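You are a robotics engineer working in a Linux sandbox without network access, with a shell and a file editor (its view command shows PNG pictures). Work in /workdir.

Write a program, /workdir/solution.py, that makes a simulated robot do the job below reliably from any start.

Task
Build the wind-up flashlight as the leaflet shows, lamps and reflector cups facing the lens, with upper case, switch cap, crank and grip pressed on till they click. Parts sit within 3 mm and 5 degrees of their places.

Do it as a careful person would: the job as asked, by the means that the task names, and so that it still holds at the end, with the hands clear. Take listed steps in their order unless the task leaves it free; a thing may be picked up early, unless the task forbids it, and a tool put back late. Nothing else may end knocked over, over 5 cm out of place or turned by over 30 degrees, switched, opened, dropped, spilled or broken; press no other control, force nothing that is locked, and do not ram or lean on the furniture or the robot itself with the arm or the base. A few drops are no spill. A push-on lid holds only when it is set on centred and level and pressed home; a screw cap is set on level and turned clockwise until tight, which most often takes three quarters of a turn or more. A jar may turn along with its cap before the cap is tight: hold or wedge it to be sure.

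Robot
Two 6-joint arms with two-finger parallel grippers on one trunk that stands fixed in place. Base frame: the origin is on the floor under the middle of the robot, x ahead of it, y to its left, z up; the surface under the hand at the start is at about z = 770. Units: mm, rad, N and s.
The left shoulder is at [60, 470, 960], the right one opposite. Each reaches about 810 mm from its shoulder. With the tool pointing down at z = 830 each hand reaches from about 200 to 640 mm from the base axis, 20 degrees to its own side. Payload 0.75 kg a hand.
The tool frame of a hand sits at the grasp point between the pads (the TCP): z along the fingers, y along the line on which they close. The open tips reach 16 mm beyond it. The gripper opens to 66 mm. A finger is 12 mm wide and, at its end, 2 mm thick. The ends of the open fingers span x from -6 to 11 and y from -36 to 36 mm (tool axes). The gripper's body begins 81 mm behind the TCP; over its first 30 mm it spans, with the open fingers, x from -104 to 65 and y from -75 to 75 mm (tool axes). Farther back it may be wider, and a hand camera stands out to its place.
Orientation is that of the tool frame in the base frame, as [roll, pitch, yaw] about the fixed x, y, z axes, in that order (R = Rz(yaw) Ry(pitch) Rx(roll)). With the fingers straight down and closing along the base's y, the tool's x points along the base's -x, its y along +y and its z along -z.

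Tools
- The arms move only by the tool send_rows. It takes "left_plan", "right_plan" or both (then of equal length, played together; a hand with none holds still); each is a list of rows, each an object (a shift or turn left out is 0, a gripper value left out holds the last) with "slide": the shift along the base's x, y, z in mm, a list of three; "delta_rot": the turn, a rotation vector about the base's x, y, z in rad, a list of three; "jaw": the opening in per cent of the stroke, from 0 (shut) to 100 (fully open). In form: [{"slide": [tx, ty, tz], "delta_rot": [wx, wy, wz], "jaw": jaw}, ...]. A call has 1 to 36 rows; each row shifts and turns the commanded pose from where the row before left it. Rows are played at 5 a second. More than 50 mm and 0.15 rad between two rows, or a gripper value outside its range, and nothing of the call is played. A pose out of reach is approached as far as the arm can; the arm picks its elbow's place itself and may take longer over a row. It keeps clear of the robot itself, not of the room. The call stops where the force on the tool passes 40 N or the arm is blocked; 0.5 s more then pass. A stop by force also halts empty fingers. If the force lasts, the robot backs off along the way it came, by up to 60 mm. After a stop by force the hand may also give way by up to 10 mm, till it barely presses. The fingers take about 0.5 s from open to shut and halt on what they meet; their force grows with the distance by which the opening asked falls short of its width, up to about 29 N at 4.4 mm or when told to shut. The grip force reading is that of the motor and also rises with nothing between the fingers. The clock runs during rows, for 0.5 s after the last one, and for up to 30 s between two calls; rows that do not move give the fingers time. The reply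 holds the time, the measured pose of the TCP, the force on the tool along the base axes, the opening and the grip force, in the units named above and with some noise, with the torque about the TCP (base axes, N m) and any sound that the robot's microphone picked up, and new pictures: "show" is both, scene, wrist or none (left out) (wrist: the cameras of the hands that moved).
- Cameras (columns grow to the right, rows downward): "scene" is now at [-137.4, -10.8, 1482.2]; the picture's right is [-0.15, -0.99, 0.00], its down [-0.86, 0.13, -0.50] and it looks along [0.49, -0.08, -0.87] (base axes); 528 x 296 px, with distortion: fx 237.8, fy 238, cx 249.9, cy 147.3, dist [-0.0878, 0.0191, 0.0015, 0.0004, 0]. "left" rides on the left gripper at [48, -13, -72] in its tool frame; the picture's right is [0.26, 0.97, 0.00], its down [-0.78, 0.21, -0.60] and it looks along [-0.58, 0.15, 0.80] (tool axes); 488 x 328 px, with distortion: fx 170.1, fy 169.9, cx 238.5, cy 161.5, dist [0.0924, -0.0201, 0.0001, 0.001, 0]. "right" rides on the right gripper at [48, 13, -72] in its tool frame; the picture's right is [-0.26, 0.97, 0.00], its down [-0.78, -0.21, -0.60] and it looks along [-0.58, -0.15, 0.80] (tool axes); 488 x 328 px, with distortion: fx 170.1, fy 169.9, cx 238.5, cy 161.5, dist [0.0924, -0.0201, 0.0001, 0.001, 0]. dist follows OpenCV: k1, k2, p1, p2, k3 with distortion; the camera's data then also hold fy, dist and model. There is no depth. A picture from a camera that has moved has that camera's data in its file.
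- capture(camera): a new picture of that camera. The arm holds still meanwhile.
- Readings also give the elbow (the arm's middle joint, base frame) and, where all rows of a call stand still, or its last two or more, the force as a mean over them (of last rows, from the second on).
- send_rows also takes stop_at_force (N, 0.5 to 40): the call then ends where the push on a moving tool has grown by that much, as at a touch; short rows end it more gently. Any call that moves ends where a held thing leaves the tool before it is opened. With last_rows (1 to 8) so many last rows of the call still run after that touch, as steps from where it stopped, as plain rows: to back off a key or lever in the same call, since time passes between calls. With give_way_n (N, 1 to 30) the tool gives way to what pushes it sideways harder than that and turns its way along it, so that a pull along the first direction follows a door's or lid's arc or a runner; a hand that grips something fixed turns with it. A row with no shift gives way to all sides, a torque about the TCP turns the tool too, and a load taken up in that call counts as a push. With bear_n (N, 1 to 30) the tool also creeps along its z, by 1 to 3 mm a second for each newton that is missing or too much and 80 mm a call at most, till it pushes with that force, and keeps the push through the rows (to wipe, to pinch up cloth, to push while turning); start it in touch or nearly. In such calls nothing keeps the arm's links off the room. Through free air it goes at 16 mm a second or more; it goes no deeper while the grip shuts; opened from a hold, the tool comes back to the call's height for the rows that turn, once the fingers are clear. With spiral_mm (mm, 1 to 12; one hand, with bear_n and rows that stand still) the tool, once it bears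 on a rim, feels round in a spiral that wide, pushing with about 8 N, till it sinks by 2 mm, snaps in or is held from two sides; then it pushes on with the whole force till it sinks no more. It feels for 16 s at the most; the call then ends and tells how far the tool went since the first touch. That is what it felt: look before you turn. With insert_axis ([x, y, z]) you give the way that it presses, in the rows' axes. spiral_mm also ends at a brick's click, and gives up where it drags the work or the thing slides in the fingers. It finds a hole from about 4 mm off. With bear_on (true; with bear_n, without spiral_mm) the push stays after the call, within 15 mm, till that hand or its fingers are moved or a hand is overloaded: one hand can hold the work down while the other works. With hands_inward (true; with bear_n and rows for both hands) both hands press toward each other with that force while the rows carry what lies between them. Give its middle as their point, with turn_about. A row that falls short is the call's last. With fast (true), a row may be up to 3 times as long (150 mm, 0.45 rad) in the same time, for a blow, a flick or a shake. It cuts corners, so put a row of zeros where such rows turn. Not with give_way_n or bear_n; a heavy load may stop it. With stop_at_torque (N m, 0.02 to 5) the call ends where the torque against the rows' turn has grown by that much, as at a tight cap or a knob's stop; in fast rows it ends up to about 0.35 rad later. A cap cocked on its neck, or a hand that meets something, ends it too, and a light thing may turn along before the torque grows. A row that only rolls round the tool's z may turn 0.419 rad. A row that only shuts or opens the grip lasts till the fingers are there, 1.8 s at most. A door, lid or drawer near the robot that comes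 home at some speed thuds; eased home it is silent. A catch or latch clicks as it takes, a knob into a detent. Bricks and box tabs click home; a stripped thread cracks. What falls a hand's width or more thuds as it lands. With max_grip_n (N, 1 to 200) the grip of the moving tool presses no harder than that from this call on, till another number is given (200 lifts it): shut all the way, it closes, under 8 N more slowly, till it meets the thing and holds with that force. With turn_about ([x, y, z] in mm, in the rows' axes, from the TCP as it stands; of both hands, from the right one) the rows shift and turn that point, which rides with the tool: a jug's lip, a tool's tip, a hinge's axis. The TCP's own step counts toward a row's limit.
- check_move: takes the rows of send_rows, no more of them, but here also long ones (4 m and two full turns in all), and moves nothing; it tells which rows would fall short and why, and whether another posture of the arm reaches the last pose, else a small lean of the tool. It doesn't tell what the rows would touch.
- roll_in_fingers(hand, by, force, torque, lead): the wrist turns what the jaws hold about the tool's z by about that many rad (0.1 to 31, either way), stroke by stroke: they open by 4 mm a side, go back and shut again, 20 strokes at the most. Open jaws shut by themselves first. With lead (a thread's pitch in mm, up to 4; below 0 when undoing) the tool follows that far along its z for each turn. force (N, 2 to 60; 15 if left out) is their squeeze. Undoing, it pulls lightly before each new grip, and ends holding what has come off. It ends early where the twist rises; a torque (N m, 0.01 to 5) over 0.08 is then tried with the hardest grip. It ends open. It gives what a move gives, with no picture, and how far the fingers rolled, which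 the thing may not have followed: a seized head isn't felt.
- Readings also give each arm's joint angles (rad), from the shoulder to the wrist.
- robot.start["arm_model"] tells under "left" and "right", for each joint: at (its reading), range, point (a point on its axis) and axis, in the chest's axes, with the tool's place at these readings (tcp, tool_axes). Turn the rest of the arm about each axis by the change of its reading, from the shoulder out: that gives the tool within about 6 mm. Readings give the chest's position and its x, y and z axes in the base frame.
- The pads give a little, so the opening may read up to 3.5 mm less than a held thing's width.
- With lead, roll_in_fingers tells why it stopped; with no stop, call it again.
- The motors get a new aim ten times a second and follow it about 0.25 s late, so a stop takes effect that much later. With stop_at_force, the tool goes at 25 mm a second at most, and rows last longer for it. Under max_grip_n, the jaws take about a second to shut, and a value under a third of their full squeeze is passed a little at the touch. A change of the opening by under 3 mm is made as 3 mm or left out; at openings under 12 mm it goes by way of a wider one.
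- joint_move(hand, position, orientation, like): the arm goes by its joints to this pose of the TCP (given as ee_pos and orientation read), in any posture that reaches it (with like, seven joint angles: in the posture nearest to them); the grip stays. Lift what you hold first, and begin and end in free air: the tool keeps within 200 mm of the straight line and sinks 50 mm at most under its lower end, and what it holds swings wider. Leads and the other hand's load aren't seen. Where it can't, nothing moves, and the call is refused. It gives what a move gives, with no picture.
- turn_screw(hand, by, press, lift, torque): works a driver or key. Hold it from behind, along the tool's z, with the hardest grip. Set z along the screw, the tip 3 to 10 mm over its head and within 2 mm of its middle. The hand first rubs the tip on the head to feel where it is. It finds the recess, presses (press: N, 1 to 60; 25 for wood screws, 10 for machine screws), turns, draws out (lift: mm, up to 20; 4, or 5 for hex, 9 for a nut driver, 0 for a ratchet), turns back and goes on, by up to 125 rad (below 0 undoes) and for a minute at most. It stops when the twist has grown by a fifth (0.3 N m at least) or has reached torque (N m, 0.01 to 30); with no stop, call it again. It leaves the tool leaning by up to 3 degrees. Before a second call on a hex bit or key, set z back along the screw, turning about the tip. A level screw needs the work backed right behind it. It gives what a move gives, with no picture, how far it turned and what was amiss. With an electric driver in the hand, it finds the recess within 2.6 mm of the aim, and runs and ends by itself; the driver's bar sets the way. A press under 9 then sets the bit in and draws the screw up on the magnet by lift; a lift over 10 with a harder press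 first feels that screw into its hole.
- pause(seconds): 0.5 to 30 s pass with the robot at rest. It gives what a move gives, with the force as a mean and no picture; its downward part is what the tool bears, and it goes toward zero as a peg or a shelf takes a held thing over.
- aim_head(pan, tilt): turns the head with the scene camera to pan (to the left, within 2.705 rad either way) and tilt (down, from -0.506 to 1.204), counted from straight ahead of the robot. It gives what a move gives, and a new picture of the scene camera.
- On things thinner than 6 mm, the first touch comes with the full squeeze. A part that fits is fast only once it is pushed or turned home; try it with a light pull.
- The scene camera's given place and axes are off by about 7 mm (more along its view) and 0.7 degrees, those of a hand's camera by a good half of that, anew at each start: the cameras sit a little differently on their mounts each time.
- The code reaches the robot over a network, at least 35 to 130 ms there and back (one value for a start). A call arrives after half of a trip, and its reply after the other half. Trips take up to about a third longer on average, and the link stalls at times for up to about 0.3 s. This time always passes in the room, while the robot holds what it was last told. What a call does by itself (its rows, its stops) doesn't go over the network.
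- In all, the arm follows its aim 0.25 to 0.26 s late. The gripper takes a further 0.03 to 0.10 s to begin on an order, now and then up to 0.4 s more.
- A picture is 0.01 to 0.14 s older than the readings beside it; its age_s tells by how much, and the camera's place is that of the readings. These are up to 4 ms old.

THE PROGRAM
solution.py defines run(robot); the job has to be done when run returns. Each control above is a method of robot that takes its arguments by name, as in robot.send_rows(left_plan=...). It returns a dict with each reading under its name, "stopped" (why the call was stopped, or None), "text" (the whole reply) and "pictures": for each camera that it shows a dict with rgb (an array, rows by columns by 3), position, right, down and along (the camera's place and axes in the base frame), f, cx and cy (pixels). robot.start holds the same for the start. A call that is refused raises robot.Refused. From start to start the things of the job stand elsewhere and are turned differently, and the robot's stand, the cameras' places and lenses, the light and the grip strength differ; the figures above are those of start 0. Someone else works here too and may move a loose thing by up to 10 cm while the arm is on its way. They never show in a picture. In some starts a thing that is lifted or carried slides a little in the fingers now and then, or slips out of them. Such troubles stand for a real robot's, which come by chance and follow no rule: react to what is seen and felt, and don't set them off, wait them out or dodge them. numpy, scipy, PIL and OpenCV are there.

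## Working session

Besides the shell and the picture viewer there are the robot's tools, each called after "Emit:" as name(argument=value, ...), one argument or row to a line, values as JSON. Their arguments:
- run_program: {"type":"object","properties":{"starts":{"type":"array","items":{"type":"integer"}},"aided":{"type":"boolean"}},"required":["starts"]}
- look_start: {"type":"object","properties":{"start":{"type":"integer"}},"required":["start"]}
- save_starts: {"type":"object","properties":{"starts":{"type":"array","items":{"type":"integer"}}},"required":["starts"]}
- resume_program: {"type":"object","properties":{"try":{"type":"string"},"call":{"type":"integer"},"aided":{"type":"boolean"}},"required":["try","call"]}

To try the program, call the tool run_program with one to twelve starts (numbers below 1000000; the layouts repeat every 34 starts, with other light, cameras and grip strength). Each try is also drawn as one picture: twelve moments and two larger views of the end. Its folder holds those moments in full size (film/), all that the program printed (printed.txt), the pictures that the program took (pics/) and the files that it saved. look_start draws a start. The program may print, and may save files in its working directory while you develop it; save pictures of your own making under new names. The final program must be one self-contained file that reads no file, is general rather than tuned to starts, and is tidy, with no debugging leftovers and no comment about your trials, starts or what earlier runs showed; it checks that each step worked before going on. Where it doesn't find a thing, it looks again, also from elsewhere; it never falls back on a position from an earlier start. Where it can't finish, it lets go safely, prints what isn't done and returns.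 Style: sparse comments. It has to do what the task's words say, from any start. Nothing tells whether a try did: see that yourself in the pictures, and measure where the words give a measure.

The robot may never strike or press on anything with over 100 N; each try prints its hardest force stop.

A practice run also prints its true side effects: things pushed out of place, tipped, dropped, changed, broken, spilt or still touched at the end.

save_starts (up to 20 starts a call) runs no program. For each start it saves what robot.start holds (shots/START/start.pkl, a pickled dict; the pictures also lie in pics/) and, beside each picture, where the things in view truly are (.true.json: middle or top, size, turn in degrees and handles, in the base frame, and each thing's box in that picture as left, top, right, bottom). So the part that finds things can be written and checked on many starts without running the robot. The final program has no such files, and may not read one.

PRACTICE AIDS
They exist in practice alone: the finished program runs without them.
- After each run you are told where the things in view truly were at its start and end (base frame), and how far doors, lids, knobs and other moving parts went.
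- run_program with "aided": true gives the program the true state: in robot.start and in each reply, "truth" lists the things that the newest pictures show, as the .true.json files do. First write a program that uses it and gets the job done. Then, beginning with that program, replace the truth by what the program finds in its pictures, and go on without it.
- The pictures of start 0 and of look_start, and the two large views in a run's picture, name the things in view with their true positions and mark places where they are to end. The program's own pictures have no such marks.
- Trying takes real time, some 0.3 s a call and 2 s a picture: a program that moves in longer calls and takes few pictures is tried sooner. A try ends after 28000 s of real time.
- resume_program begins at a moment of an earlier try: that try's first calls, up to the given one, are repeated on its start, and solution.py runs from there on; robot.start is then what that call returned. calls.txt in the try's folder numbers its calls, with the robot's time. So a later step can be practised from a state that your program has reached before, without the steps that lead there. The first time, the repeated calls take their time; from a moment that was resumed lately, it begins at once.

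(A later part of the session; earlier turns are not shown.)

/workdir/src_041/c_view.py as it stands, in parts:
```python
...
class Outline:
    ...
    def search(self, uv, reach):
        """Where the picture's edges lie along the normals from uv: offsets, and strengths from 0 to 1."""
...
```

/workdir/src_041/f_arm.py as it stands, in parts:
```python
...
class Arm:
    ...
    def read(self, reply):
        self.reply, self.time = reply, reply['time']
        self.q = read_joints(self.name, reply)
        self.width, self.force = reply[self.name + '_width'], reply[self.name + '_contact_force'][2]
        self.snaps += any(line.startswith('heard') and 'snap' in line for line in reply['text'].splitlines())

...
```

```bash
cd /workdir; cat src/g_plan.py
```

```text
# ---------------------------------------------------------------- room to move

def ground(X):
    on_mat = (X[..., 0] > MAT_X[0]) & (X[..., 0] < MAT_X[1]) & (X[..., 1] > MAT_Y[0]) & (X[..., 1] < MAT_Y[1])
    return np.where(on_mat, 0.0, -MAT_THICK)


def corners_of(piece):
    if 'corners' in piece:
        return piece['corners']
    a = np.arange(24) * np.pi / 12
    ring = np.c_[np.cos(a), np.sin(a), 0 * a] * piece['radius']
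    return np.vstack([ring + EZ * piece['half'], ring - EZ * piece['half']]) @ piece['axes'].T + piece['centre']


class Terrain:
    """The height of whatever stands on the bench, as seen from above, widened by several margins."""
    CORNER, SIZE, MARGINS = np.array([-560, -360]), (1120, 660), np.array([0, 1, 2, 3, 5, 8, 13, 20])

    def __init__(self, bodies):
        y, x = np.mgrid[:self.SIZE[1], :self.SIZE[0]] + self.CORNER[::-1, None, None]
        leaflet = np.where(x < 130, 80 + np.clip(x + 100, 0, 200) / 25, 150)
        height = np.float32(np.maximum((y - leaflet) / 0.7, 0) - MAT_THICK)
        for X in (apply(T, corners_of(piece)) for shape, T in bodies + KEEP_OUT for piece in shape.pieces):
            low = np.clip(np.floor(X[:, :2].min(0)).astype(int) - self.CORNER, 0, None)
            patch = height[low[1]:low[1] + int(np.ptp(X[:, 1])) + 2, low[0]:low[0] + int(np.ptp(X[:, 0])) + 2]
            cells = np.dstack(np.mgrid[:patch.shape[0], :patch.shape[1]][::-1]) + low + self.CORNER
            hull = cv2.convexHull(X[:, :2].astype(np.float32))[:, 0]
            inward = (np.roll(hull, -1, 0) - hull) @ [[0, 1], [-1, 0]]
            covered = (cells @ inward.T >= (hull * inward).sum(1)).all(-1)
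            patch[covered] = np.maximum(patch[covered], X[:, 2].max())
        self.heights = np.stack([cv2.dilate(height, cv2.getStructuringElement(cv2.MORPH_ELLIPSE if r < 10 else cv2.MORPH_RECT, (2 * r + 1,) * 2))
                                 for r in self.MARGINS], -1)

    def at(self, X):
        i = np.clip(np.rint(X[..., :2] - self.CORNER), 0, np.subtract(self.SIZE, 1)).astype(int)
        return self.heights[i[..., 1], i[..., 0]]

    def clearance(self, poses, points):
        """For each pose, the least distance of the points from the terrain; below 0 inside it."""
        result = []
        for T in np.array_split(poses.astype(np.float32), len(poses) // 300 + 1):
            X = points.astype(np.float32) @ T[:, :3, :3].transpose(0, 2, 1) + T[:, None, :3, 3]
            result.append(np.minimum((X[..., 2:] - self.at(X)).min(1), self.MARGINS + 0.5).max(1))
        return np.concatenate(result)

    def crowding(self, poses, width, graze=0):
        """A cost for how near the fingers and the gripper come to anything; graze: how much overlap is put up with."""
        tips, body = self.clearance(poses, finger_points(width)) + graze, self.clearance(poses, BODY) + 1.5 * graze
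        cost = (np.maximum(3 - tips, 0) / 1.5) ** 2 + (np.maximum(18 - body, 0) / 8) ** 2
        return np.where((tips > 0.4) & (body > 6), cost, np.inf)

    def lift(self, T, points):
        """How far a pose must rise to pass well over everything, parts that were moved unseen too."""
        X = apply(T, points)
        return max(0.0, (np.maximum(self.at(X)[:, -1], 28) + 16 - X[:, 2]).max())

    def free_spots(self, radius, count=9):
        """Places on the mat with the most room round them, well apart."""
        y, x = np.mgrid[:self.SIZE[1], :self.SIZE[0]] + self.CORNER[::-1, None, None]
        on_mat = cv2.distanceTransform((ground(np.dstack([x, y])) == 0).astype(np.uint8), cv2.DIST_L2, 3)
        room = np.minimum(cv2.distanceTransform((self.heights[..., 0] < 0.1).astype(np.uint8), cv2.DIST_L2, 3), on_mat + 15)
        spots = []
        while len(spots) < count and room.max() > radius:
            j, i = np.unravel_index(room.argmax(), room.shape)
            spots.append(self.CORNER + (i, j))
            cv2.circle(room, (int(i), int(j)), 55, 0, -1)
        return spots


def deck_room(poses):
    """How far the hand, taken as a few balls, is from the robot's own deck, for tool poses in the base frame."""
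    balls = np.array([[0, 45, -87, 52], [0, -45, -87, 52], [-130, 0, -94, 10], [62, 0, -96, 20], [0, 0, -187, 60], [3, 0, -30, 71]])
    out, up = (poses[..., k, :3] @ balls[:, :3].T + poses[..., k, 3:] - edge for k, edge in ((0, 160), (2, 827)))
    return (np.hypot(np.maximum(out, 0), np.maximum(up, 0)) - balls[:, 3]).min(-1)


def strain(arm, poses):
    """A cost for tool poses: lean, stretch, nearness to the deck and to the joints' limits; infinite out of reach."""
    q, far = arm.calibration.rough_joints(poses)
    lean = np.arccos(np.clip(-poses[..., 2, 2], -1, 1))
    spare = np.minimum(q - LOWEST, HIGHEST - q).min(-1)
    cost = (lean / 0.65) ** 2 + 0.4 * q[..., 3] ** 2 + 0.03 * q[..., 5] ** 2
    cost += (np.maximum(far - 530, 0) / 40) ** 2 + (np.maximum(far - 570, 0) / 9) ** 2
    cost += (np.maximum(0.6 - q[..., 4], 0) / 0.25) ** 2 + (np.maximum(0.25 - spare, 0) / 0.15) ** 2
    room = deck_room(forward(arm.side, q))
    cost += (np.maximum(25 - room, 0) / 7) ** 2 + (np.maximum(0.07 - spare, 0) / 0.015) ** 2
    return np.where((far < 598) & (far > 220) & (room > 8) & (spare > 0.01) & (q[..., 4] > 0.22) & (lean < 1.2), cost, np.inf)


def tool_turns(leans):
    """Tool orientations with every heading, leaning all ways by the given degrees."""
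    around = np.arange(24) * np.pi / 12
    tilts = [np.eye(3)] + [rot(lean * DEG * np.array([np.cos(a), np.sin(a), 0])) for lean in leans for a in around[::2]]
    return np.array([frame(tilt @ rot(EZ * a) @ DOWN) for tilt in tilts for a in around])


LOOKOUTS = tool_turns((12, 24, 36, 48))


def cheapest(poses, cost, extra, batch=60):
    """The pose of least cost, where the dear extra cost is reckoned only as far as needed."""
    order = np.argsort(cost)
    best, total = None, np.inf
    for k in range(0, len(order), batch):
        some = order[k:k + batch]
        if cost[some[0]] >= total:
            break
        sums = cost[some] + extra(poses[some])
        if sums.min() < total:
            best, total = poses[some[sums.argmin()]], sums.min()
    return best, total


def lookout(arm, terrain, target, distance, wish, spare=20.0):
    """A tool pose from which the open hand's camera sees the target from about the wished direction."""
    poses, costs = [], []
    for aside in 16, 4, -8:
        ray = arm.mount[:3, :3] @ rot(EX * aside * DEG) @ EZ
        ray = unit(ray * [1, 0, 1] - arm.mount[1, 3] / distance * EY)
        for far in 1, 1.2:
            T = LOOKOUTS.copy()
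            T[:, :3, 3] = target - T[:, :3, :3] @ (arm.mount[:3, 3] + distance * far * ray)
            off = np.arccos(np.clip(-T[:, :3, :3] @ ray @ unit(wish), -1, 1))
            way = np.abs(arm.calibration.rough_joints(T)[0] - arm.q).max(1)
            poses.append(T)
            costs.append(0.5 * strain(arm, T) + (off / 0.3) ** 2 + 0.2 * way + 4 * (far - 1))
    points = np.vstack([finger_points(66)[::9], BODY])
    lower = shift(z=15 - spare)
    return cheapest(np.vstack(poses), np.concatenate(costs), lambda T: np.where(terrain.clearance(lower @ T, points) > 14, 0, np.inf))


# ---------------------------------------------------------------- planning grasps

PICK_PLAY, TIGHT_PLAY, SEAT_PLAY, REGRASP = 6.0, 3.5, 2.5, 3.0
FIRM_WIDTH = 10.0  # a narrower pinch cannot press a part home


class Stop:
    """A place for a part, with what it costs each arm to hold it there by each grasp.

    options: pairs of a pose that will do and its cost; play: how far the fingers open there."""

    def __init__(self, arms, kind, options, play):
        self.kind, self.play, self.checked = kind, play, False
        self.places = np.vstack([T @ kind.turns for T, _ in options])
        extra = np.repeat([cost for _, cost in options], len(kind.turns))
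        z, y = (self.places[:, 2, :3] @ kind.grasps[:, :3, k].T for k in (2, 1))
        self.turn, self.grasp = np.nonzero((z < -0.36) & (np.abs(y) < 0.4))
        poses = self.poses()
        corners = np.array([[65, 0, -72], [-111, 0, -98], [5.3, 0, 16], [-4.4, 0, 16]])
        low = poses[:, 2, :3] @ corners.T + poses[:, 2, 3:] - ground(poses[:, None, :3, 3])
        cost = (poses[:, 2, 1] / 0.15) ** 2 + extra[self.turn] + np.where((low > [0, 0, 0.4, 0.4]).all(1), 0, np.inf)
        self.costs = np.array([strain(arm, poses) + cost for arm in arms])
        self.keep(np.isfinite(self.costs).any(0))

    def poses(self):
        return self.places[self.turn] @ self.kind.grasps[self.grasp]

    def keep(self, mask):
        self.turn, self.grasp, self.costs = self.turn[mask], self.grasp[mask], self.costs[:, mask]
        self.least = np.full((len(self.costs), len(self.kind.grasps)), np.inf)
        for least, cost in zip(self.least, self.costs):
            np.minimum.at(least, self.grasp, cost)

    def check(self, terrain, graze=0):
        poses, widths = self.poses(), self.kind.widths[self.grasp]
        for width in set(widths):
            self.costs[:, widths == width] += terrain.crowding(poses[widths == width], min(width + self.play, 66), graze)
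        self.keep(np.isfinite(self.costs).any(0))
        self.checked = True

    def best(self, arm, grasp):
        """The part's pose, of all that look alike, in which this arm best holds it by this grasp."""
        return self.places[self.turn[np.where(self.grasp == grasp, self.costs[arm], np.inf).argmin()]]


def steady(kind, T):
    """Whether a part will not tip over, and a large one is the right way up."""
    X = apply(T, kind.shape.points)
    footing = min(cv2.minAreaRect(X[:, :2].astype(np.float32))[1])
    return footing > 0.3 * np.ptp(X[:, 2]) and (T[2, 2] > 0.9 or kind.radius < 50)


def resting_places(kind, terrain):
    """Poses in which a part can be put down on the mat, with their costs."""
    places = []
    for spot in terrain.free_spots(np.sort(kind.size)[1] / 2 + 14):
        for up in kind.ups:
            for R in headings(kind, up, np.pi / 6):
                T = set_down(kind, R, spot)
                X = apply(T, kind.shape.points[::5])
                if ground(X).min() == 0 and terrain.at(X)[:, 5].max() < 0.1 and steady(kind, T):
                    places.append((T, 0.5 * (kind.spins and abs(up[2]) < 0.9)))
    return places


def seats(part):
    """Where to let a part go, with the costs: one that does not click may slide down the last bit by itself."""
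    return [(part.seat, 0)] + [(shift(z=0.55 * part.kind.entry) @ part.seat, 1.5)] * (not part.kind.clicks)


def best_place(arm, kind, H, options, terrain, width):
    """The best of the poses on offer for a part that sits at H in the hand, or None."""
    poses = np.vstack([T @ kind.turns for T, _ in options]) @ inv(H)
    cost = strain(arm, poses) + (poses[:, 2, 1] / 0.15) ** 2 + np.repeat([extra for _, extra in options], len(kind.turns))
    cost += 0.3 * np.abs(arm.calibration.rough_joints(poses)[0] - arm.q).max(1)
    tool = cheapest(poses, cost, lambda T: terrain.crowding(T, width))[0]
    return None if tool is None else tool @ H


def route(stops, terrain, grasp_costs):
    """The cheapest chain of moves from the first stop to the second: its cost and its first move."""
    while True:
        least = np.array([s.least for s in stops]).reshape(len(stops), -1)
        flat = grasp_costs.ravel()
        total, chains = np.where(np.arange(len(stops)) == 0, 0, np.inf), [[] for _ in stops]
        for _ in range(4):
            holding = total[:, None] + least + flat
            source = holding.argmin(0)
            placed = holding.min(0) + least + REGRASP
            before = list(chains)
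            for k in np.flatnonzero(placed.min(1) < total - 1e-6):
                g = placed[k].argmin()
                total[k], chains[k] = placed[k, g], before[source[g]] + [(g, k)]
        fresh = [stops[k] for _, k in chains[1] if not stops[k].checked]
        if not fresh:
            break
        for stop in fresh:
            stop.check(terrain)
    if not chains[1]:
        return np.inf, None
    g, k = chains[1][0]
    arm, grasp = divmod(g, stops[0].least.shape[1])
    return total[1] - REGRASP, (arm, grasp, stops[0].best(arm, grasp), stops[k].best(arm, grasp), k == 1)


def plan(arms, part, goals, terrain, graze):
    """The next move of a part to one of goals, or None: arm, grasp, its pose now and after, and whether that is the goal."""
    stops = [Stop(arms, part.kind, [(part.pose, 0)], TIGHT_PLAY if graze else PICK_PLAY), Stop(arms, part.kind, goals, SEAT_PLAY)]
    if part.kind.clicks:
        stops[1].keep(part.kind.widths[stops[1].grasp] > FIRM_WIDTH)
    stops[0].check(terrain, graze)
    stops[1].check(terrain)
    costs = part.kind.costs + part.dislike
    cost, move = route(stops, terrain, costs)
    if cost > REGRASP + 1.5:
        stops += [Stop(arms, part.kind, [place], PICK_PLAY) for place in resting_places(part.kind, terrain)]
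        move = route(stops, terrain, costs)[1]
    return move


def plan_stroke(arms, part, motions, terrain):
    """An arm, a grasp and the part's pose, of all that look alike, by which it can be led through some motions."""
    stop = Stop(arms, part.kind, [(part.pose, 0)], PICK_PLAY)
    stop.check(terrain)
    costs = stop.costs + [strain(arm, motions[:, None] @ stop.poses()).max(0) for arm in arms]
    costs += (part.kind.costs + part.dislike)[:, stop.grasp]
    if not np.isfinite(costs).any():
        raise Trouble(f'there is no room to take the {part.name}')
    k, i = np.unravel_index(costs.argmin(), costs.shape)
    return k, stop.grasp[i], stop.places[stop.turn[i]]
```

```bash
cd /workdir; cat src/d_models.py
```

```text
# ---------------------------------------------------------------- the hand and the bench

def fingers(width, flare=0):
    sections = [(16, -4.4, 5.3, 0, 1.5), (-6, -12.4, 9.4, 2.2, 11.9), (-40, -24.9, 17.5, 5.6, 23.1 + flare / 3),
                (-44, -25, 24, 6, 25 + flare / 3), (-70, -25, 27, 8, 28 + flare)]
    return [dict(stuff=FINGER, corners=np.array([[s[1 + i], side * (width / 2 + s[3 + j]), s[0]]
                                                 for s in pair for j in (0, 1) for i in (0, 1)]))
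            for pair in zip(sections, sections[1:]) for side in (-1, 1)]


def skin(pieces, step):
    """Points all over the faces of blocks."""
    points = []
    for a, b, c, d in np.array([p['corners'] for p in pieces])[:, BLOCK_FACES].reshape(-1, 4, 3):
        u, v = (np.linspace(0, 1, int(max(norm(e), norm(f)) / step) + 2) for e, f in ((b - a, c - d), (d - a, c - b)))
        u, v = (w.reshape(-1, 1) for w in np.meshgrid(u, v))
        points.append((a + u * (b - a)) * (1 - v) + (d + u * (c - d)) * v)
    return np.unique(np.vstack(points).round(1), axis=0)


def ribs(piece, step):
    """Points along the four long edges of a finger's piece."""
    low, high = piece['corners'].reshape(2, 4, 3)
    return np.linspace(low, high, int(norm(high[0] - low[0]) / step) + 2).reshape(-1, 3)


FINGER_PIECES = fingers(0, 12)[1::2]
TIPS = np.vstack([skin(FINGER_PIECES[:1], 4.0), skin(FINGER_PIECES[1:], 18.0), ribs(FINGER_PIECES[0], 2.0), ribs(FINGER_PIECES[1], 3.0)])
BODY = skin([box((-30, 40), (-66, 66), (-78, -112), VOID), box((36, 65), (-27, 27), (-72, -112), VOID),
             box((-111, 0), (-24, 24), (-98, -152), VOID), box((-35, 35), (-35, 35), (-112, -230), VOID)], 32.0)


def finger_points(width):
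    one = TIPS + [0, width / 2, 0]
    return np.vstack([one, one * [1, -1, 1]])


# The bench has its origin under the middle of the lower case, on the mat; x points to the lens.
MAT_X, MAT_Y, MAT_THICK, TABLE_EDGE, TABLE_Z = (-279.5, 279.5), (-170, 49.5), 9.0, -190.0, 770.0
FLOOR, WALL = 3.5, 19.7
POSTS = [(-32, 17.1, 24.2), (-8, 21.8, 28.7), (18.1, 26.3, 33.1)]
HOLDERS = 135, 195


def lower_case():
    pieces = [box((-75, 75), (-28, 28), (0, FLOOR), ORANGE), box((-75, -72), (-28, 28), (0, WALL), ORANGE),
              rod(14.2, (FLOOR, 8.3), ORANGE, (-52, 0), 12.4)]
    for s in (-1, 1):
        pieces += [box((-75, 75), (s * 28, s * 25), (0, WALL), ORANGE), rod(9.5, (FLOOR, 8.3), ORANGE, (34.1, s * 15.2), 7.9)]
        pieces += [box(x, (s * 20.7, s * 27), (FLOOR, 17.6), ORANGE) for x in ((46.3, 48.3), (52.3, 54.3), (67.3, 69.2), (73.2, 75))]
    for x, shoulder_z, top in POSTS:
        pieces += [rod(3.5, (FLOOR, shoulder_z), ORANGE, (x, 0)), rod(1.3, (shoulder_z, top), STEEL, (x, 0))]
    return pieces


def fixtures():
    pieces = [box(MAT_X, MAT_Y, (-MAT_THICK, 0), MAT), box((138.5, 146.5), (-122, -98), (0, 7.8), WOOD)]
    for s in (-1, 1):
        pieces += [box((s * 75.9, s * 83.8), (-36.8, 36.8), (0, 6.3), WOOD)]
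        pieces += [box((s * 20, s * 83.8), (t * 28.9, t * 36.8), (0, 6.3), WOOD) for t in (-1, 1)]
        pieces += [box((x + s * 1.9, x + s * 7), (-20, 20), (0, 8.5), WOOD) for x in HOLDERS]
    return pieces


FIXTURES, BENCH = Shape(fixtures(), 3.0), Shape(fixtures() + lower_case(), 3.0)
TABLE_TOP = Shape([box((-900, 900), (-300, 600), (-40, -MAT_THICK), TABLE)], 1000)
I4 = np.eye(4)
BATTERY_BOX = Shape([box((-48, 48), (-38, 38), (-MAT_THICK, 35), VOID)], 1000)
KEEP_OUT = [(BATTERY_BOX, frame(rot(EZ * 9 * DEG), (205, 138, 0))), (BATTERY_BOX, frame(rot(EZ * -5 * DEG), (350, 122, 0))),
            (Shape([box((-535, -376), (-178, -102), (-MAT_THICK, 48), VOID)], 1000), I4)]


# ---------------------------------------------------------------- the parts

def hold(at, width, cost=0.0, across=EY, pitch=(-60, 60), depth=3):
    """A family of grasps round a point: the fingers close along across and come in at any pitch about it."""
    poses = []
    for a in np.arange(pitch[0], pitch[1] + 1, 7.5) * DEG:
        z = rot(unit(across) * a) @ -(EY if across[2] else EZ)
        for y in unit(across), -unit(across):
            R = np.c_[np.cross(y, z), y, z]
            poses.append((frame(R, at - R @ (PAD - EZ * depth)), width, cost))
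    return poses


class Kind:
    """A sort of part, with its origin under its middle as built and x toward the lens.

    entry: how far above its seat it begins to engage; give: how far its seat yields to a push;
    aside: how far toward the lens it keeps on the way down, to pass its neighbour; nose: where it fits most tightly;
    ups: what points up when it rests on a flat top; flips: axes of half turns that make no difference;
    wrong: the axis of a half turn that looks much the same but is wrong; plain: the support of a sure fit."""

    def __init__(self, colour, pieces, holds, entry, ups, spins=False, flips=(), wrong=None, clicks=False,
                 give=0.0, aside=0.0, nose=0.0):
        self.colour, self.entry, self.spins, self.wrong, self.clicks, self.give = colour, entry, spins, wrong, clicks, give
        self.shape, self.ups, self.aside, self.nose = Shape(pieces, 1.5), unit(ups), aside * EX, nose * EX
        self.plain = {MIRROR: 0.32, STEEL: 0.21, GREY: 0.24, WHITE: 0.26, GLASS: 0.33, BLACK: 0.18}.get(colour, 0.15)
        low, high = self.shape.points.min(0), self.shape.points.max(0)
        self.middle, self.size = (low + high) / 2, high - low
        self.radius = np.linalg.norm(self.shape.points - self.middle, axis=1).max()
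        self.top = EZ * (100 - self.shape.cast(np.array([0, 2.0, 100]), -EZ[None])[0][0])
        flips = [I4] + [self.half_turn(axis) for axis in flips]
        self.turns = np.array([F @ turn(EZ * a) for F in flips for a in np.arange(0, 360, 10 if spins else 360) * DEG])
        holds = [h for h in sum(holds, []) if self.shape.distance(apply(h[0], finger_points(h[1] + 3))).min() > 1.2]
        self.grasps, self.widths, self.costs = (np.array([h[k] for h in holds]) for k in range(3))

    def half_turn(self, axis):
        return shift(*self.middle) @ turn(axis * np.pi) @ shift(*-self.middle)


def gear(colour, radius, hub, height):
    pieces = [rod(radius, (0, 3.3), colour, bore=1.6), rod(hub, (3.3, height), colour, bore=1.6 * (colour != RED))]
    holds = [hold((0, 0, z), 2 * hub, cost) for z, cost in ((min(height - 4.5, 13), 0), (height - 2, 0.7))]
    holds.append(hold((0, 0, 1.6), 2 * radius, 3, pitch=(-180, 175)))
    return Kind(colour, pieces, holds, 7.5, [EZ, -EZ, (3.3 - height, 0, hub - radius)], spins=True, aside=2.5)


def plate(colour, half, pieces, **more):
    holds = [hold((0, 0, z), 48, cost, pitch=(-90, 90)) for z, cost in ((25, 0.6), (28, 1.0))]
    holds += [hold((0, y, z), 2 * half, cost + abs(y) / 30, EX, (-67.5, 67.5)) for y in (-14, 0, 14) for z, cost in ((24, 0), (28, 0.5))]
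    holds += [hold((0, 0, 15.5), 31, 1.0, EZ, ANY)] + [hold((0, 0, 15.5), 48, 1.2, pitch=(a, a + 60)) for a in (-120, 60)]
    for a in np.array([37.5, 45, 60, 90]) if half < 3 else []:
        holds += [hold((s * (4.85 * np.cos(a * DEG) - 0.9), 0, 24), 48, 1.5, pitch=(s * a, s * a), depth=0) for s in (-1, 1)]
    pieces = [box((-half, half), (-24, 24), (0, 31), colour)] + pieces
    return Kind(colour, pieces, holds, 16.5, [EZ, EX, -EX, EY], **more)


def peg(colour, pieces, width, length, heights, entry, **more):
    holds = [hold((0, 0, z), width, cost, pitch=pitch) for z, cost, pitch in heights]
    holds.append(hold((0, 0, length / 2), length, 1.5, EZ, (0, 0)))
    return Kind(colour, pieces, holds, entry, [EZ, EX, -EZ], spins=True, **more)


PAD = np.array([0.45, 0, 16])
LAMPS, SIDEWAYS = (-15, 0, 15), np.c_[EY, EZ, EX]
ABOVE, BELOW, ANY = (-90, 90), (90, 270), (-180, 175)
DYNAMO = Kind(STEEL, [rod(12, (0, 13), STEEL), rod(4.3, (13, 24), BRASS)],
              [hold((0, 0, 10), 24, 0, pitch=ANY), hold((0, 0, 12), 24, 0.6), hold((0, 0, 18.5), 8.6, 0.5), hold((0, 0, 21), 8.6, 1)],
              5.1, [EZ, EX], spins=True)
CELL = peg(GREEN, [rod(7.5, (0, 21), GREEN)], 15, 21, [(15, 0, ABOVE), (17.5, 0.4, ABOVE), (20, 1.2, ABOVE)], 5.1, flips=[EY])
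BOARD = plate(GREEN, 1.5, [box((1.5, 1.7), (y - 3.3, y + 3.3), (12.2, 18.8), YELLOW) for y in LAMPS], flips=[EX], wrong=EZ)
LENS = plate(GLASS, 1.5, [], flips=[EX, EY, EZ], aside=3)
REFLECTOR = plate(MIRROR, 6, [rod(r, (s * 6, s * 6.05), HOLE, (y, 15.5), axes=SIDEWAYS)
                             for y in LAMPS for s, r in ((-1, 2.9), (1, 7))], flips=[EX], wrong=EZ, aside=3)
LOWER_CASE = Kind(ORANGE, lower_case(), [], 0, [EZ])
UPPER_CASE = Kind(BLACK, [box((-75, 75), (-28, 28), (16.2, 19.2), BLACK), box((-75, -72), (-28, 28), (0, 18.2), BLACK),
                          rod(6.25, (19.2, 19.25), HOLE, (18, 0)), rod(2, (19.2, 25.5), STEEL, (52, 0))]
                  + [box((-75, 75), (s * 28, s * 25), (0, 18.2), BLACK) for s in (-1, 1)],
                  [hold((x, 0, 11), 56, (x / 35) ** 2) for x in (-40, -20, 0, 20, 40)], 16, [EZ, -EZ],
                  wrong=EZ, clicks=True, nose=50)
CAP = peg(CYAN, [rod(7, (0, 9), CYAN), rod(2.8, (-0.05, 0), HOLE)], 14, 9,
          [(5.5, 0, ABOVE), (7.5, 0.4, ABOVE), (9, 1.5, ABOVE), (3.5, 0, BELOW), (1.5, 0.4, BELOW)], 6.2, wrong=EX, clicks=True)
GRIP = peg(BLACK, [rod(7.3, (0, 15.7), BLACK), rod(5.8, (15.7, 18), BLACK)], 14.6, 18,
           [(9.5, 0, ANY), (12, 0.3, ABOVE), (14.5, 1.5, ABOVE), (4, 1.5, BELOW)], 8.6, wrong=EX, clicks=True, give=3.0)
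CRANK = Kind(GREY, [rod(8.8, (0, 14.4), GREY, bore=4.9), rod(8.8, (12.4, 14.4), GREY),
                    box((-57.6, -6), (-4.3, 4.3), (7.8, 13.4), GREY), rod(2, (13.4, 22), STEEL, (-52.5, 0))],
             [hold((0, 0, 9), 17.6, abs(a) / 60, rot(EZ * a * DEG) @ EY, ANY) for a in (-35, -18, 0, 18, 35)]
             + [hold((-52.5, 0.4 * s, 18.6), 4, 2, EX, sorted((45 * s, 53 * s)), 0) for s in (-1, 1)]
             + [hold((0, 0, 1), 17.6, 2, EX, BELOW), hold((-20, 0, 10.6), 5.6, 0.3, EZ, ANY)],
             9, [(0.16, 0, 1), (0.078, 1, 0), (0.078, -1, 0), (-0.127, 0, -1)], clicks=True)

# The leaflet's steps: each part, and its place on the part that bears it. The crank's weight tips the drive gear
# on its pin, so its arm is set over the switch cap, which keeps that tilt under 5 degrees.
STEPS = [('dynamo', DYNAMO, 'lower case', shift(-52, 0, FLOOR)),
         ('first cell', CELL, 'lower case', shift(34.1, 15.2, FLOOR)),
         ('second cell', CELL, 'lower case', shift(34.1, -15.2, FLOOR)),
         ('small gear', gear(WHITE, 15.8, 5.8, 18), 'lower case', shift(-32, 0, 17.1)),
         ('middle gear', gear(YELLOW, 17.8, 5.8, 14), 'lower case', shift(-8, 0, 21.8)),
         ('drive gear', gear(RED, 19.6, 4.5, 25.5), 'lower case', shift(18.1, 0, 26.3)),
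         ('lamp board', BOARD, 'lower case', shift(50.3, 0, FLOOR)),
         ('reflector', REFLECTOR, 'lower case', shift(60.8, 0, FLOOR)),
         ('lens', LENS, 'lower case', shift(71.25, 0, FLOOR)),
         ('upper case', UPPER_CASE, 'lower case', shift(0, 0, 20)),
         ('switch cap', CAP, 'upper case', shift(52, 0, 19.3)),
         ('crank', CRANK, 'drive gear', shift(0, 0, 17) @ turn(EZ * np.pi)),
         ('grip', GRIP, 'crank', shift(-52.5, 0, 13.7))]
EASIEST_TO_TELL = ['upper case', 'drive gear', 'middle gear', 'first cell', 'second cell', 'switch cap', 'small gear',
                   'lamp board', 'crank', 'grip', 'dynamo', 'lens', 'reflector']
```

```bash
cd /workdir; python lv.py 041_103 523 700 1 | cut -c1-190 | head -120
```

```text
523 ~ track first cell sup 0.15/0.15 n45 at 33.8,16.1,13.4 t0.3
523 ~ track first cell sup 0.16/0.15 n45 at 33.7,16.1,13.3 t0.4
523 < track True first cell@33.8,16.1,13.4 t0 TRUE 33.0,16.0,14.0 t0 mis 0.6,-0.7,0.3
523 ~ track first cell sup 0.16/0.15 n44 at 33.7,-14.6,13.6 t0.3
523 ~ track first cell sup 0.18/0.15 n46 at 33.7,-14.7,13.5 t0.5
523 < track True second cell@33.7,-14.6,13.6 t0 TRUE 33.0,-14.0,14.0 t0 mis 0.3,-0.4,0.4
523 ~ track drive gear sup 0.23/0.15 n353 at 17.9,0.5,39.2 t0.2
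523 ~ track drive gear sup 0.23/0.15 n353 at 18.1,0.6,39.3 t0.7
523 < track True drive gear@17.9,0.5,39.2 t0 TRUE 17.0,1.0,39.0 t0 mis 0.3,0.1,0.2
523 ~ track lamp board sup 0.23/0.15 n184 at 49.2,1.1,19.7 t0.6
523 ~ track lamp board sup 0.24/0.15 n182 at 49.2,0.8,19.7 t0.7
523 < track True lamp board@49.2,1.1,19.7 t1 TRUE 49.0,1.0,19.0 t0 mis 1.1,0.6,0.5
523 ~ track reflector sup 0.33/0.32 n239 at 59.7,1.0,19.8 t0.4
523 ~ track reflector sup 0.24/0.32 n243 at 61.0,-0.7,22.0 t0.8
523 < track True reflector@59.7,1.0,19.8 t0 TRUE 59.0,1.0,19.0 t0 mis 0.9,0.8,0.5
523 ~ track lens sup 0.28/0.33 n279 at 70.4,1.4,19.7 t0.3  TRUE 70.0,2.0,19.0 t0
523 ~ track lens sup 0.28/0.33 n275 at 70.4,1.4,19.7 t0.2  TRUE 70.0,2.0,19.0 t0
523 < track True lens@70.4,1.4,19.7 t0 TRUE 70.0,2.0,19.0 t0 mis 1.0,0.6,0.3
523 SAVED s9 523
523 ==== BUILD upper case robot time 1103 real 1293 cpu 127 MB 341
530 ~ locate upper case sup 0.45/0.18 n1319 at -51.4,-125.2,13.7 t0
530 ~ inspect upper case sup 0.45/0.18 n1232 at -51.4,-125.2,13.7 t0.2  TRUE -52.0,-125.0,13.0 t0
530 ~ right_way_round upper case sup 0.46/0.18 n1242 at -51.5,-125.2,13.7 t0 margin 22.29
530 < inspect True upper case@-51.5,-125.2,13.7 t0 TRUE -52.0,-125.0,13.0 t0
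530 > grasp left upper case@-51.5,-125.2,13.7 t0 T(-3.8,0.0,23.4 l15) . 0.00
533 ~ grasp upper case sup 0.62/0.18 n416 at -52.0,-125.0,13.5 t0.3  TRUE -52.0,-125.0,13.0 t0
535 ~ grasp upper case sup 0.58/0.18 n410 at -52.1,-125.2,13.5 t0.5  TRUE -52.0,-125.0,13.0 t0
537 l lower -52.4,-125.2,20.9 z 20.9|1 19.0|1 16.8|1 14.5|-1 12.1|2 10.7|1 9.5|2 > -52.4,-125.1 w61.8
545 l grip -52.6,-125.4,9.0 z 9.0|5 > -52.6,-125.4 w55.1
550 ~ in_hand upper case sup 0.44/0.18 n379 at -0.9,0.5,70.6 t0.6  TRUE -1.0,1.0,70.0 t1
550 ~ in_hand upper case sup 0.44/0.18 n380 at -1.2,0.5,70.4 t0.7  TRUE -1.0,1.0,70.0 t1
552 ~ in_hand upper case sup 0.42/0.18 n380 at -0.4,0.7,59.9 t0.4  TRUE -1.0,1.0,59.0 t0
552 ~ in_hand upper case sup 0.42/0.18 n379 at -0.5,0.7,59.9 t0.6  TRUE -1.0,1.0,59.0 t0
552 > descend left 45.5,0.1,37.6 49.6,0.3,20.0 -0.00
558 l lower 0.3,0.8,45.7 z 45.7|2 45.4|1 42.6|1 39.0|-0 36.5|1 35.9|5 35.4|5 34.9|11 > 0.9,-0.2 w55.1
566 l ease 1.0,0.0,35.0 z 35.0|7 35.1|5 35.1|2 > 0.7,-0.4 w55.1
571 l lower 1.2,2.8,45.2 z 45.2|0 42.9|0 39.0|-0 36.1|0 35.6|2 35.1|5 34.8|9 > 1.2,1.2 w55.1
578 l ease 1.3,1.2,34.8 z 34.8|6 35.0|4 > 1.2,1.0 w55.1
583 l lower 0.8,-0.9,45.1 z 45.1|-0 42.6|-1 39.9|-2 37.1|-0 35.5|3 34.9|6 > 0.6,-0.1 w55.1
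589 l ease 0.7,-0.1,34.9 z 34.9|4 > 0.7,-0.1 w55.1
596 l lower 0.9,3.0,44.7 z 44.7|1 43.1|2 42.9|2 39.3|2 38.1|1 35.7|2 34.7|10 > 2.1,2.8 w55.1
603 l ease 2.1,2.8,35.0 z 35.0|6 35.0|4 > 2.0,2.7 w55.1
611 l lower -0.6,-2.0,44.8 z 44.8|-1 42.3|-0 39.6|-1 38.2|-0 35.8|1 35.3|4 35.1|5 34.9|8 > 2.2,-1.5 w55.1
619 l ease 2.2,-1.6,35.0 z 35.0|5 35.1|4 > 1.9,-2.0 w55.1
620 < descend False
626 ~ in_hand upper case sup 0.19/0.18 n373 at -0.7,-1.4,68.0 t2.7  TRUE -1.0,-1.0,63.0 t1
626 ~ in_hand upper case sup 0.41/0.18 n380 at -0.8,-1.5,63.7 t0.6  TRUE -1.0,-1.0,63.0 t1
626 > confirms left T(-3.9,0.2,28.3 l16) T(-2.0,0.1,24.4 l13)
628 ~ confirms upper case sup 0.55/0.18 n381 at -0.8,-50.8,88.7 t0.6  TRUE -1.0,-50.0,88.0 t1
628 ~ confirms upper case sup 0.34/0.18 n375 at -0.2,-50.7,93.0 t2.3  TRUE -1.0,-50.0,88.0 t1
630 < confirms True
632 ~ in_hand upper case sup 0.53/0.18 n381 at 0.4,0.3,55.0 t0.2  TRUE 0.0,1.0,54.0 t0
632 ~ in_hand upper case sup 0.54/0.18 n384 at 0.4,0.3,54.9 t0.3  TRUE 0.0,1.0,54.0 t0
632 > descend left 44.1,0.0,42.4 49.6,0.3,20.0 -0.00
636 l lower 1.1,0.1,48.6 z 48.6|1 48.4|-0 48.1|2 47.8|3 46.9|4 45.2|3 42.9|3 42.9|7 > -1.5,0.3 w55.1
644 l ease -1.4,0.3,42.9 z 42.9|5 42.8|2 > -2.2,0.3 w55.1
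650 l lower -0.6,0.1,46.0 z 46.0|2 45.8|2 45.6|5 42.9|6 42.9|9 > 1.3,-0.1 w55.1
655 l ease 1.4,-0.1,43.0 z 43.0|6 43.0|4 > 1.3,-0.2 w55.1
661 l lower 0.2,-1.8,48.7 z 48.7|0 45.9|-0 42.3|2 41.8|4 40.9|8 > 0.5,-1.2 w55.1
666 l ease 0.6,-1.2,40.9 z 40.9|5 40.9|2 > 0.6,-1.3 w55.1
674 l lower -0.4,1.6,46.6 z 46.6|1 46.4|4 46.3|3 45.8|6 > 1.5,0.9 w55.1
678 l ease 1.6,0.9,45.8 z 45.8|6 45.8|4 > 1.4,0.7 w55.1
686 l lower 0.4,-2.8,46.9 z 46.9|2 46.5|5 46.6|5 46.5|6 > 0.2,-1.2 w55.1
690 l ease -0.4,-2.1,46.3 z 46.3|6 46.4|4 > -0.8,-2.7 w55.1
691 < descend False
695 ~ in_hand upper case sup 0.36/0.18 n373 at -0.6,-2.2,62.1 t3.1  TRUE -1.0,-2.0,62.0 t4
695 ~ in_hand upper case sup 0.40/0.18 n369 at -0.7,-2.3,62.7 t3.7  TRUE -1.0,-2.0,62.0 t4
697 ~ in_hand upper case sup 0.51/0.18 n373 at 0.1,0.6,58.0 t0.2  TRUE -1.0,1.0,57.0 t0
697 ~ in_hand upper case sup 0.51/0.18 n371 at 0.1,0.6,58.3 t0.2  TRUE -1.0,1.0,57.0 t0
697 > descend left 46.2,0.1,39.3 49.6,0.3,20.0 -0.00
700 l lower 0.2,0.7,48.8 z 48.8|2 > 0.2,0.7 w55.1
```

```bash
cd /workdir; f(){ python lv.py $1 $2 $3 1 | grep -v " ease \|~ track\|~ locate\|~ refit\|~ confirms\|~ grasp" | awk '{k=$2 $3; if(k=="~in_hand" && p==k && n==$1) next; p=k; n=$1; print}' | cut -c1-165; }; f 041_103 700 1110 | head -90
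```

```text
700 l lower 0.2,0.7,48.8 z 48.8|2 47.7|5 44.1|5 43.8|6 > -0.6,0.9 w55.1
711 l lower -0.6,1.1,47.1 z 47.1|-1 45.1|1 43.9|3 41.9|4 41.8|8 > 0.4,1.8 w55.1
723 l lower 0.0,-0.8,47.4 z 47.4|-0 45.5|-0 45.8|1 43.6|1 42.0|6 41.9|8 > 2.3,0.5 w55.1
737 l lower 0.1,2.5,49.4 z 49.4|-0 46.3|1 46.0|3 45.8|6 > 2.3,3.1 w55.1
749 l lower 0.3,-2.0,49.0 z 49.0|-1 48.7|1 45.1|-0 42.6|1 42.2|2 41.9|5 41.8|6 > 0.4,-1.6 w55.1
757 < descend False
761 ! insert Trouble('the upper case does not find its seat')
761 ! move Trouble('the upper case does not find its seat')
761 PRINT upper case: the upper case does not find its seat
762 l grip 0.5,-1.8,56.5 z 56.5|-1 > 0.5,-1.8 w55.1
767 l lower -1.4,-106.6,25.3 z 25.3|2 21.4|2 21.0|4 19.4|4 17.2|4 14.8|5 13.4|5 13.0|10 > -0.0,-108.1 w55.1
777 l grip -0.7,-107.7,12.9 z 12.9|0 > -0.7,-107.7 w62.2
788 ~ inspect upper case sup 0.49/0.18 n1377 at -1.0,-108.0,13.5 t0.1  TRUE -1.0,-107.0,13.0 t0
788 ~ right_way_round upper case sup 0.49/0.18 n1381 at -1.0,-108.0,13.6 t0 margin 6.92
788 < inspect True upper case@-1.0,-108.0,13.6 t0 TRUE -1.0,-107.0,13.0 t0
788 > grasp left upper case@-1.0,-108.0,13.6 t0 T(-5.4,0.0,22.8 l23) . 0.00
795 l lower -0.6,-107.2,21.9 z 21.9|1 19.5|-0 16.3|1 15.0|-1 13.8|2 10.8|1 10.1|2 8.0|1 > -0.1,-108.2 w62.2
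803 l grip 0.4,-109.2,7.9 z 7.9|3 > 0.4,-109.2 w55.1
808 ~ in_hand upper case sup 0.42/0.18 n395 at 0.1,0.2,74.1 t0.5  TRUE 0.0,1.0,73.0 t1
810 ~ in_hand upper case sup 0.45/0.18 n396 at -0.9,-0.3,56.5 t0.3  TRUE -1.0,1.0,56.0 t0
810 > descend left 42.5,0.4,41.2 49.6,0.3,20.0 -0.00
817 l lower 1.5,0.1,43.7 z 43.7|0 42.1|2 41.6|3 39.1|4 37.2|5 36.4|9 > 2.6,0.4 w55.1
831 l lower 1.0,1.3,42.9 z 42.9|0 41.0|2 40.8|7 > 3.2,0.9 w55.1
841 l lower 0.5,-1.6,43.0 z 43.0|-1 40.6|1 40.4|5 40.4|8 > 1.9,-0.3 w55.1
853 l lower 0.1,1.2,40.8 z 40.8|1 40.6|2 40.1|7 > 1.9,2.1 w55.1
863 l lower 0.8,-2.1,44.9 z 44.9|-1 42.6|-1 40.1|-1 38.9|2 37.3|2 36.8|3 35.0|5 32.6|7 32.5|10 > 2.9,-1.0 w55.1
875 < descend False
881 ~ in_hand upper case sup 0.22/0.18 n397 at -1.1,0.2,69.3 t1.4  TRUE -1.0,1.0,66.0 t1
881 > confirms left T(-5.3,0.1,25.2 l23) T(-3.6,0.2,22.7 l21)
885 < confirms True
887 ~ in_hand upper case sup 0.43/0.18 n401 at 0.4,-1.0,58.7 t0.3  TRUE 0.0,0.0,58.0 t0
887 > descend left 40.9,-0.0,44.4 49.6,0.3,20.0 -0.00
893 l lower 1.8,0.9,47.5 z 47.5|-1 47.4|-1 45.9|4 45.0|4 41.3|3 40.9|5 40.0|8 > 2.1,0.7 w55.1
908 l lower 0.9,2.3,48.4 z 48.4|0 44.2|3 44.3|6 > 1.6,2.2 w55.1
917 l lower 1.9,-1.4,46.5 z 46.5|-1 44.4|0 41.1|-0 40.8|3 39.7|6 > 2.4,0.1 w55.1
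925 l lower 1.4,3.2,46.9 z 46.9|-0 45.4|1 44.2|4 44.4|5 44.3|10 > 4.1,4.3 w55.1
940 l lower 2.3,-1.9,47.5 z 47.5|-0 45.5|0 43.5|0 40.5|2 39.7|4 39.5|9 > 1.9,0.3 w55.1
948 < descend False
953 ~ in_hand upper case sup 0.38/0.18 n387 at 0.1,0.3,69.2 t5.7  TRUE 0.0,1.0,69.0 t6
955 ~ in_hand upper case sup 0.49/0.18 n383 at -0.4,-1.6,54.4 t0.1  TRUE -1.0,-1.0,54.0 t0
955 > descend left 44.4,0.2,39.9 49.6,0.3,20.0 -0.00
962 l lower 0.9,1.6,49.1 z 49.1|0 47.1|1 45.4|2 43.7|4 42.2|4 41.4|5 38.9|5 38.1|11 > 1.3,1.3 w55.1
976 l lower 1.6,3.1,47.0 z 47.0|1 43.6|0 43.4|2 43.0|4 42.8|7 > 2.3,1.6 w55.1
988 l lower 0.0,-0.7,44.8 z 44.8|1 41.1|2 41.0|2 40.2|4 39.3|8 > 1.2,0.4 w55.1
1001 l lower 0.5,1.8,43.8 z 43.8|1 41.2|0 40.7|0 40.7|1 39.6|4 39.4|9 > 3.4,2.0 w55.1
1015 l lower 1.6,-1.2,47.0 z 47.0|-1 44.8|-1 43.4|0 40.5|1 39.6|2 39.1|5 39.2|8 > 2.2,-1.0 w55.1
1023 < descend False
1027 ! insert Trouble('the upper case does not find its seat')
1027 ! move Trouble('the upper case does not find its seat')
1027 PRINT upper case: the upper case does not find its seat
1028 l grip 3.4,0.2,57.3 z 57.3|-1 > 3.4,0.2 w55.1
1033 l lower -0.8,-110.4,17.9 z 17.9|7 18.1|7 > 0.2,-108.8 w55.1
1036 l grip -0.1,-108.3,18.0 z 18.0|-0 > -0.1,-108.3 w62.2
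1047 ~ inspect upper case sup 0.47/0.18 n1315 at -1.2,-108.1,13.8 t0.1  TRUE -1.0,-107.0,13.0 t0
1047 ~ right_way_round upper case sup 0.50/0.18 n1296 at -1.1,-108.1,13.5 t0 margin 6.86
1047 < inspect True upper case@-1.1,-108.1,13.5 t0 TRUE -1.0,-107.0,13.0 t0
1047 > grasp right upper case@-1.1,-108.1,13.5 t0 T(24.6,0.0,23.2 l23) . 0.00
1053 r lower 15.2,-117.6,22.1 z 22.1|1 19.6|2 18.3|2 15.9|3 13.9|2 11.9|2 8.0|2 > 15.3,-117.6 w61.8
1060 r grip 15.2,-117.5,7.9 z 7.9|3 > 15.2,-117.5 w55.1
1065 ~ in_hand upper case sup 0.31/0.18 n400 at 0.9,-0.4,71.2 t0.8  TRUE 1.0,0.0,71.0 t1
1067 ~ in_hand upper case sup 0.32/0.18 n418 at -1.6,-1.3,55.6 t0.2  TRUE -1.0,-1.0,55.0 t0
1067 > descend right 31.2,0.0,11.2 50.1,0.3,20.0 0.00
1074 r lower 19.6,0.3,43.3 z 43.3|2 40.3|1 39.2|0 36.1|1 34.6|4 33.2|4 32.9|3 31.0|5 29.7|7 29.5|13 > 17.9,0.9 w55.1
1083 < descend True
1084 r push 17.6,1.0,29.6 z 29.6|5 29.6|10 29.0|16 28.6|18 28.3|9 28.3|6 > 18.5,1.0 w55.1 heard: snap
1089 < push True
1091 r grip 18.5,0.8,28.4 z 28.4|-0 > 18.5,0.8 w59.2
1108 < track True upper case@-0.6,0.8,33.3 t0 TRUE -1.0,1.0,33.0 t0 mis 0.1,0.3,0.1
1108 ==== DONE upper case@-0.6,0.8,33.3 t0 TRUE -1.0,1.0,33.0 t0 mis 0.1,0.3,0.1
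1108 SAVED s10 1108
1108 ==== BUILD switch cap robot time 1852 real 2435 cpu 185 MB 341
```

```bash
cd /workdir; cat > t58.py <<'E'
import re,glob,sys
for fn in sorted(glob.glob('runs/0[34][0-9]_start*/log.txt')):
    if not re.search('039|040|041|04[2-9]',fn): continue
    L=open(fn).read().split('\n'); on=False; out=[]; ind=False
    for l in L:
        if '==== BUILD upper' in l: on=True
        if '==== DONE upper' in l: on=False
        if not on: continue
        m=re.search(r'> grasp (\w+) .* T\((\S+),\S+,\S+ l(\d+)',l)
        if m: out.append('[%s x%s l%s]'%(m[1][0],m[2],m[3]))
        if '> descend' in l: ind=True; out.append('|')
        if '< descend' in l: ind=False; out.append('T' if 'True' in l else 'F')
        m=re.search(r'< lower (\S+) F(\S+)',l)
        if m and ind: out.append('%.1f'%float(m[1]))
    print(fn[5:17],' '.join(out)[:420])
E
python t58.py
```

```text
039_start70/ [l x-26.9 l30] | 7.0 6.9 3.1 T
039_start71/ [l x-2.9 l15] | 9.3 9.9 8.9 13.6 9.4 F | 1.6 T
039_start75/ [l x-48.9 l45] | 5.0 T
039_start76/ [l x-49.5 l45] | 5.8 6.2 5.5 7.5 6.0 F | 5.0 T
039_start77/ [l x0.4 l0] | 8.1 9.0 8.4 12.9 12.3 F | 7.0 7.3 8.4 7.8 11.8 F | 1.2 T
039_start82/ [r x25.4 l23] | 14.8 14.4 1.1 T
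039_start83/ 
039_start87/ [l x-2.9 l15] | 7.6 0.9 T
039_start89/ [r x-0.4 l0] | 8.2 8.6 0.9 T
039_start97/ [l x-0.4 l0] [l x-28.3 l38] | 7.8 3.9 T
040_start83/ [l x-23.8 l15] | 3.3 T
041_start103 [l x-3.8 l15] | 6.7 6.5 6.4 6.6 6.8 F | 11.2 11.3 9.2 14.2 14.9 F | 11.1 9.0 9.2 13.2 8.9 F [l x-5.4 l23] | 9.2 13.4 12.8 12.6 5.3 F | 9.7 13.6 9.1 14.2 9.2 F | 8.1 12.7 9.0 9.3 8.9 F [r x24.6 l23] | 1.7 T
041_start106 [l x-0.4 l0] | 1.5 T [l x-2.9 l15] | 0.5 T [r x24.6 l23] | 14.5 13.9 0.6 T [l x-21.3 l8] | 0.5 T [r x4.6 l23] | 0.7 T [r x5.4 l23] | 0.9 T [l x-3.8 l15] | 0.8 T [l x-22.9 l15] | 7.0 6.0 4.6 T
041_start107 [r x2.9 l15] | 1.6 T
041_start108 [r x2.9 l15] | 1.8 T
041_start112 [r x25.4 l23] | 1.4 T
041_start113 [r x22.9 l15] | 1.6 T
041_start115 [l x-2.1 l8] | 8.3 14.1 9.3 9.7 9.2 F | 7.3 9.6 11.8 11.9 12.1 F | 8.0 11.1 11.2 10.9 11.2 F [l x-2.9 l15] | 9.5 9.4 8.6 13.3 12.2 F | 9.1 12.3 12.4 13.4 9.3 F | 7.8 9.0 12.0 9.2 12.7 F [l x-1.3 l8] | 7.6 9.2 1.2 T
041_start118 [r x22.9 l15] | 10.6 10.7 11.0 10.5 15.2 F | 10.2 10.6 10.2 14.0 9.1 F | 10.9 10.6 11.1 14.4 14.7 F [r x4.6 l23] | 8.1 11.5 7.2 11.7 11.6 F | 7.0 6.8 6.0 6.7 6.1 F | 6.6 7.1 5.9 10.6 10.0 F [l x-26.9 l30] | 7.8 7.3 6.4 7.5 0.7 T
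041_start119 [l x-3.8 l15] | 9.2 2.5 T
041_start120 
```

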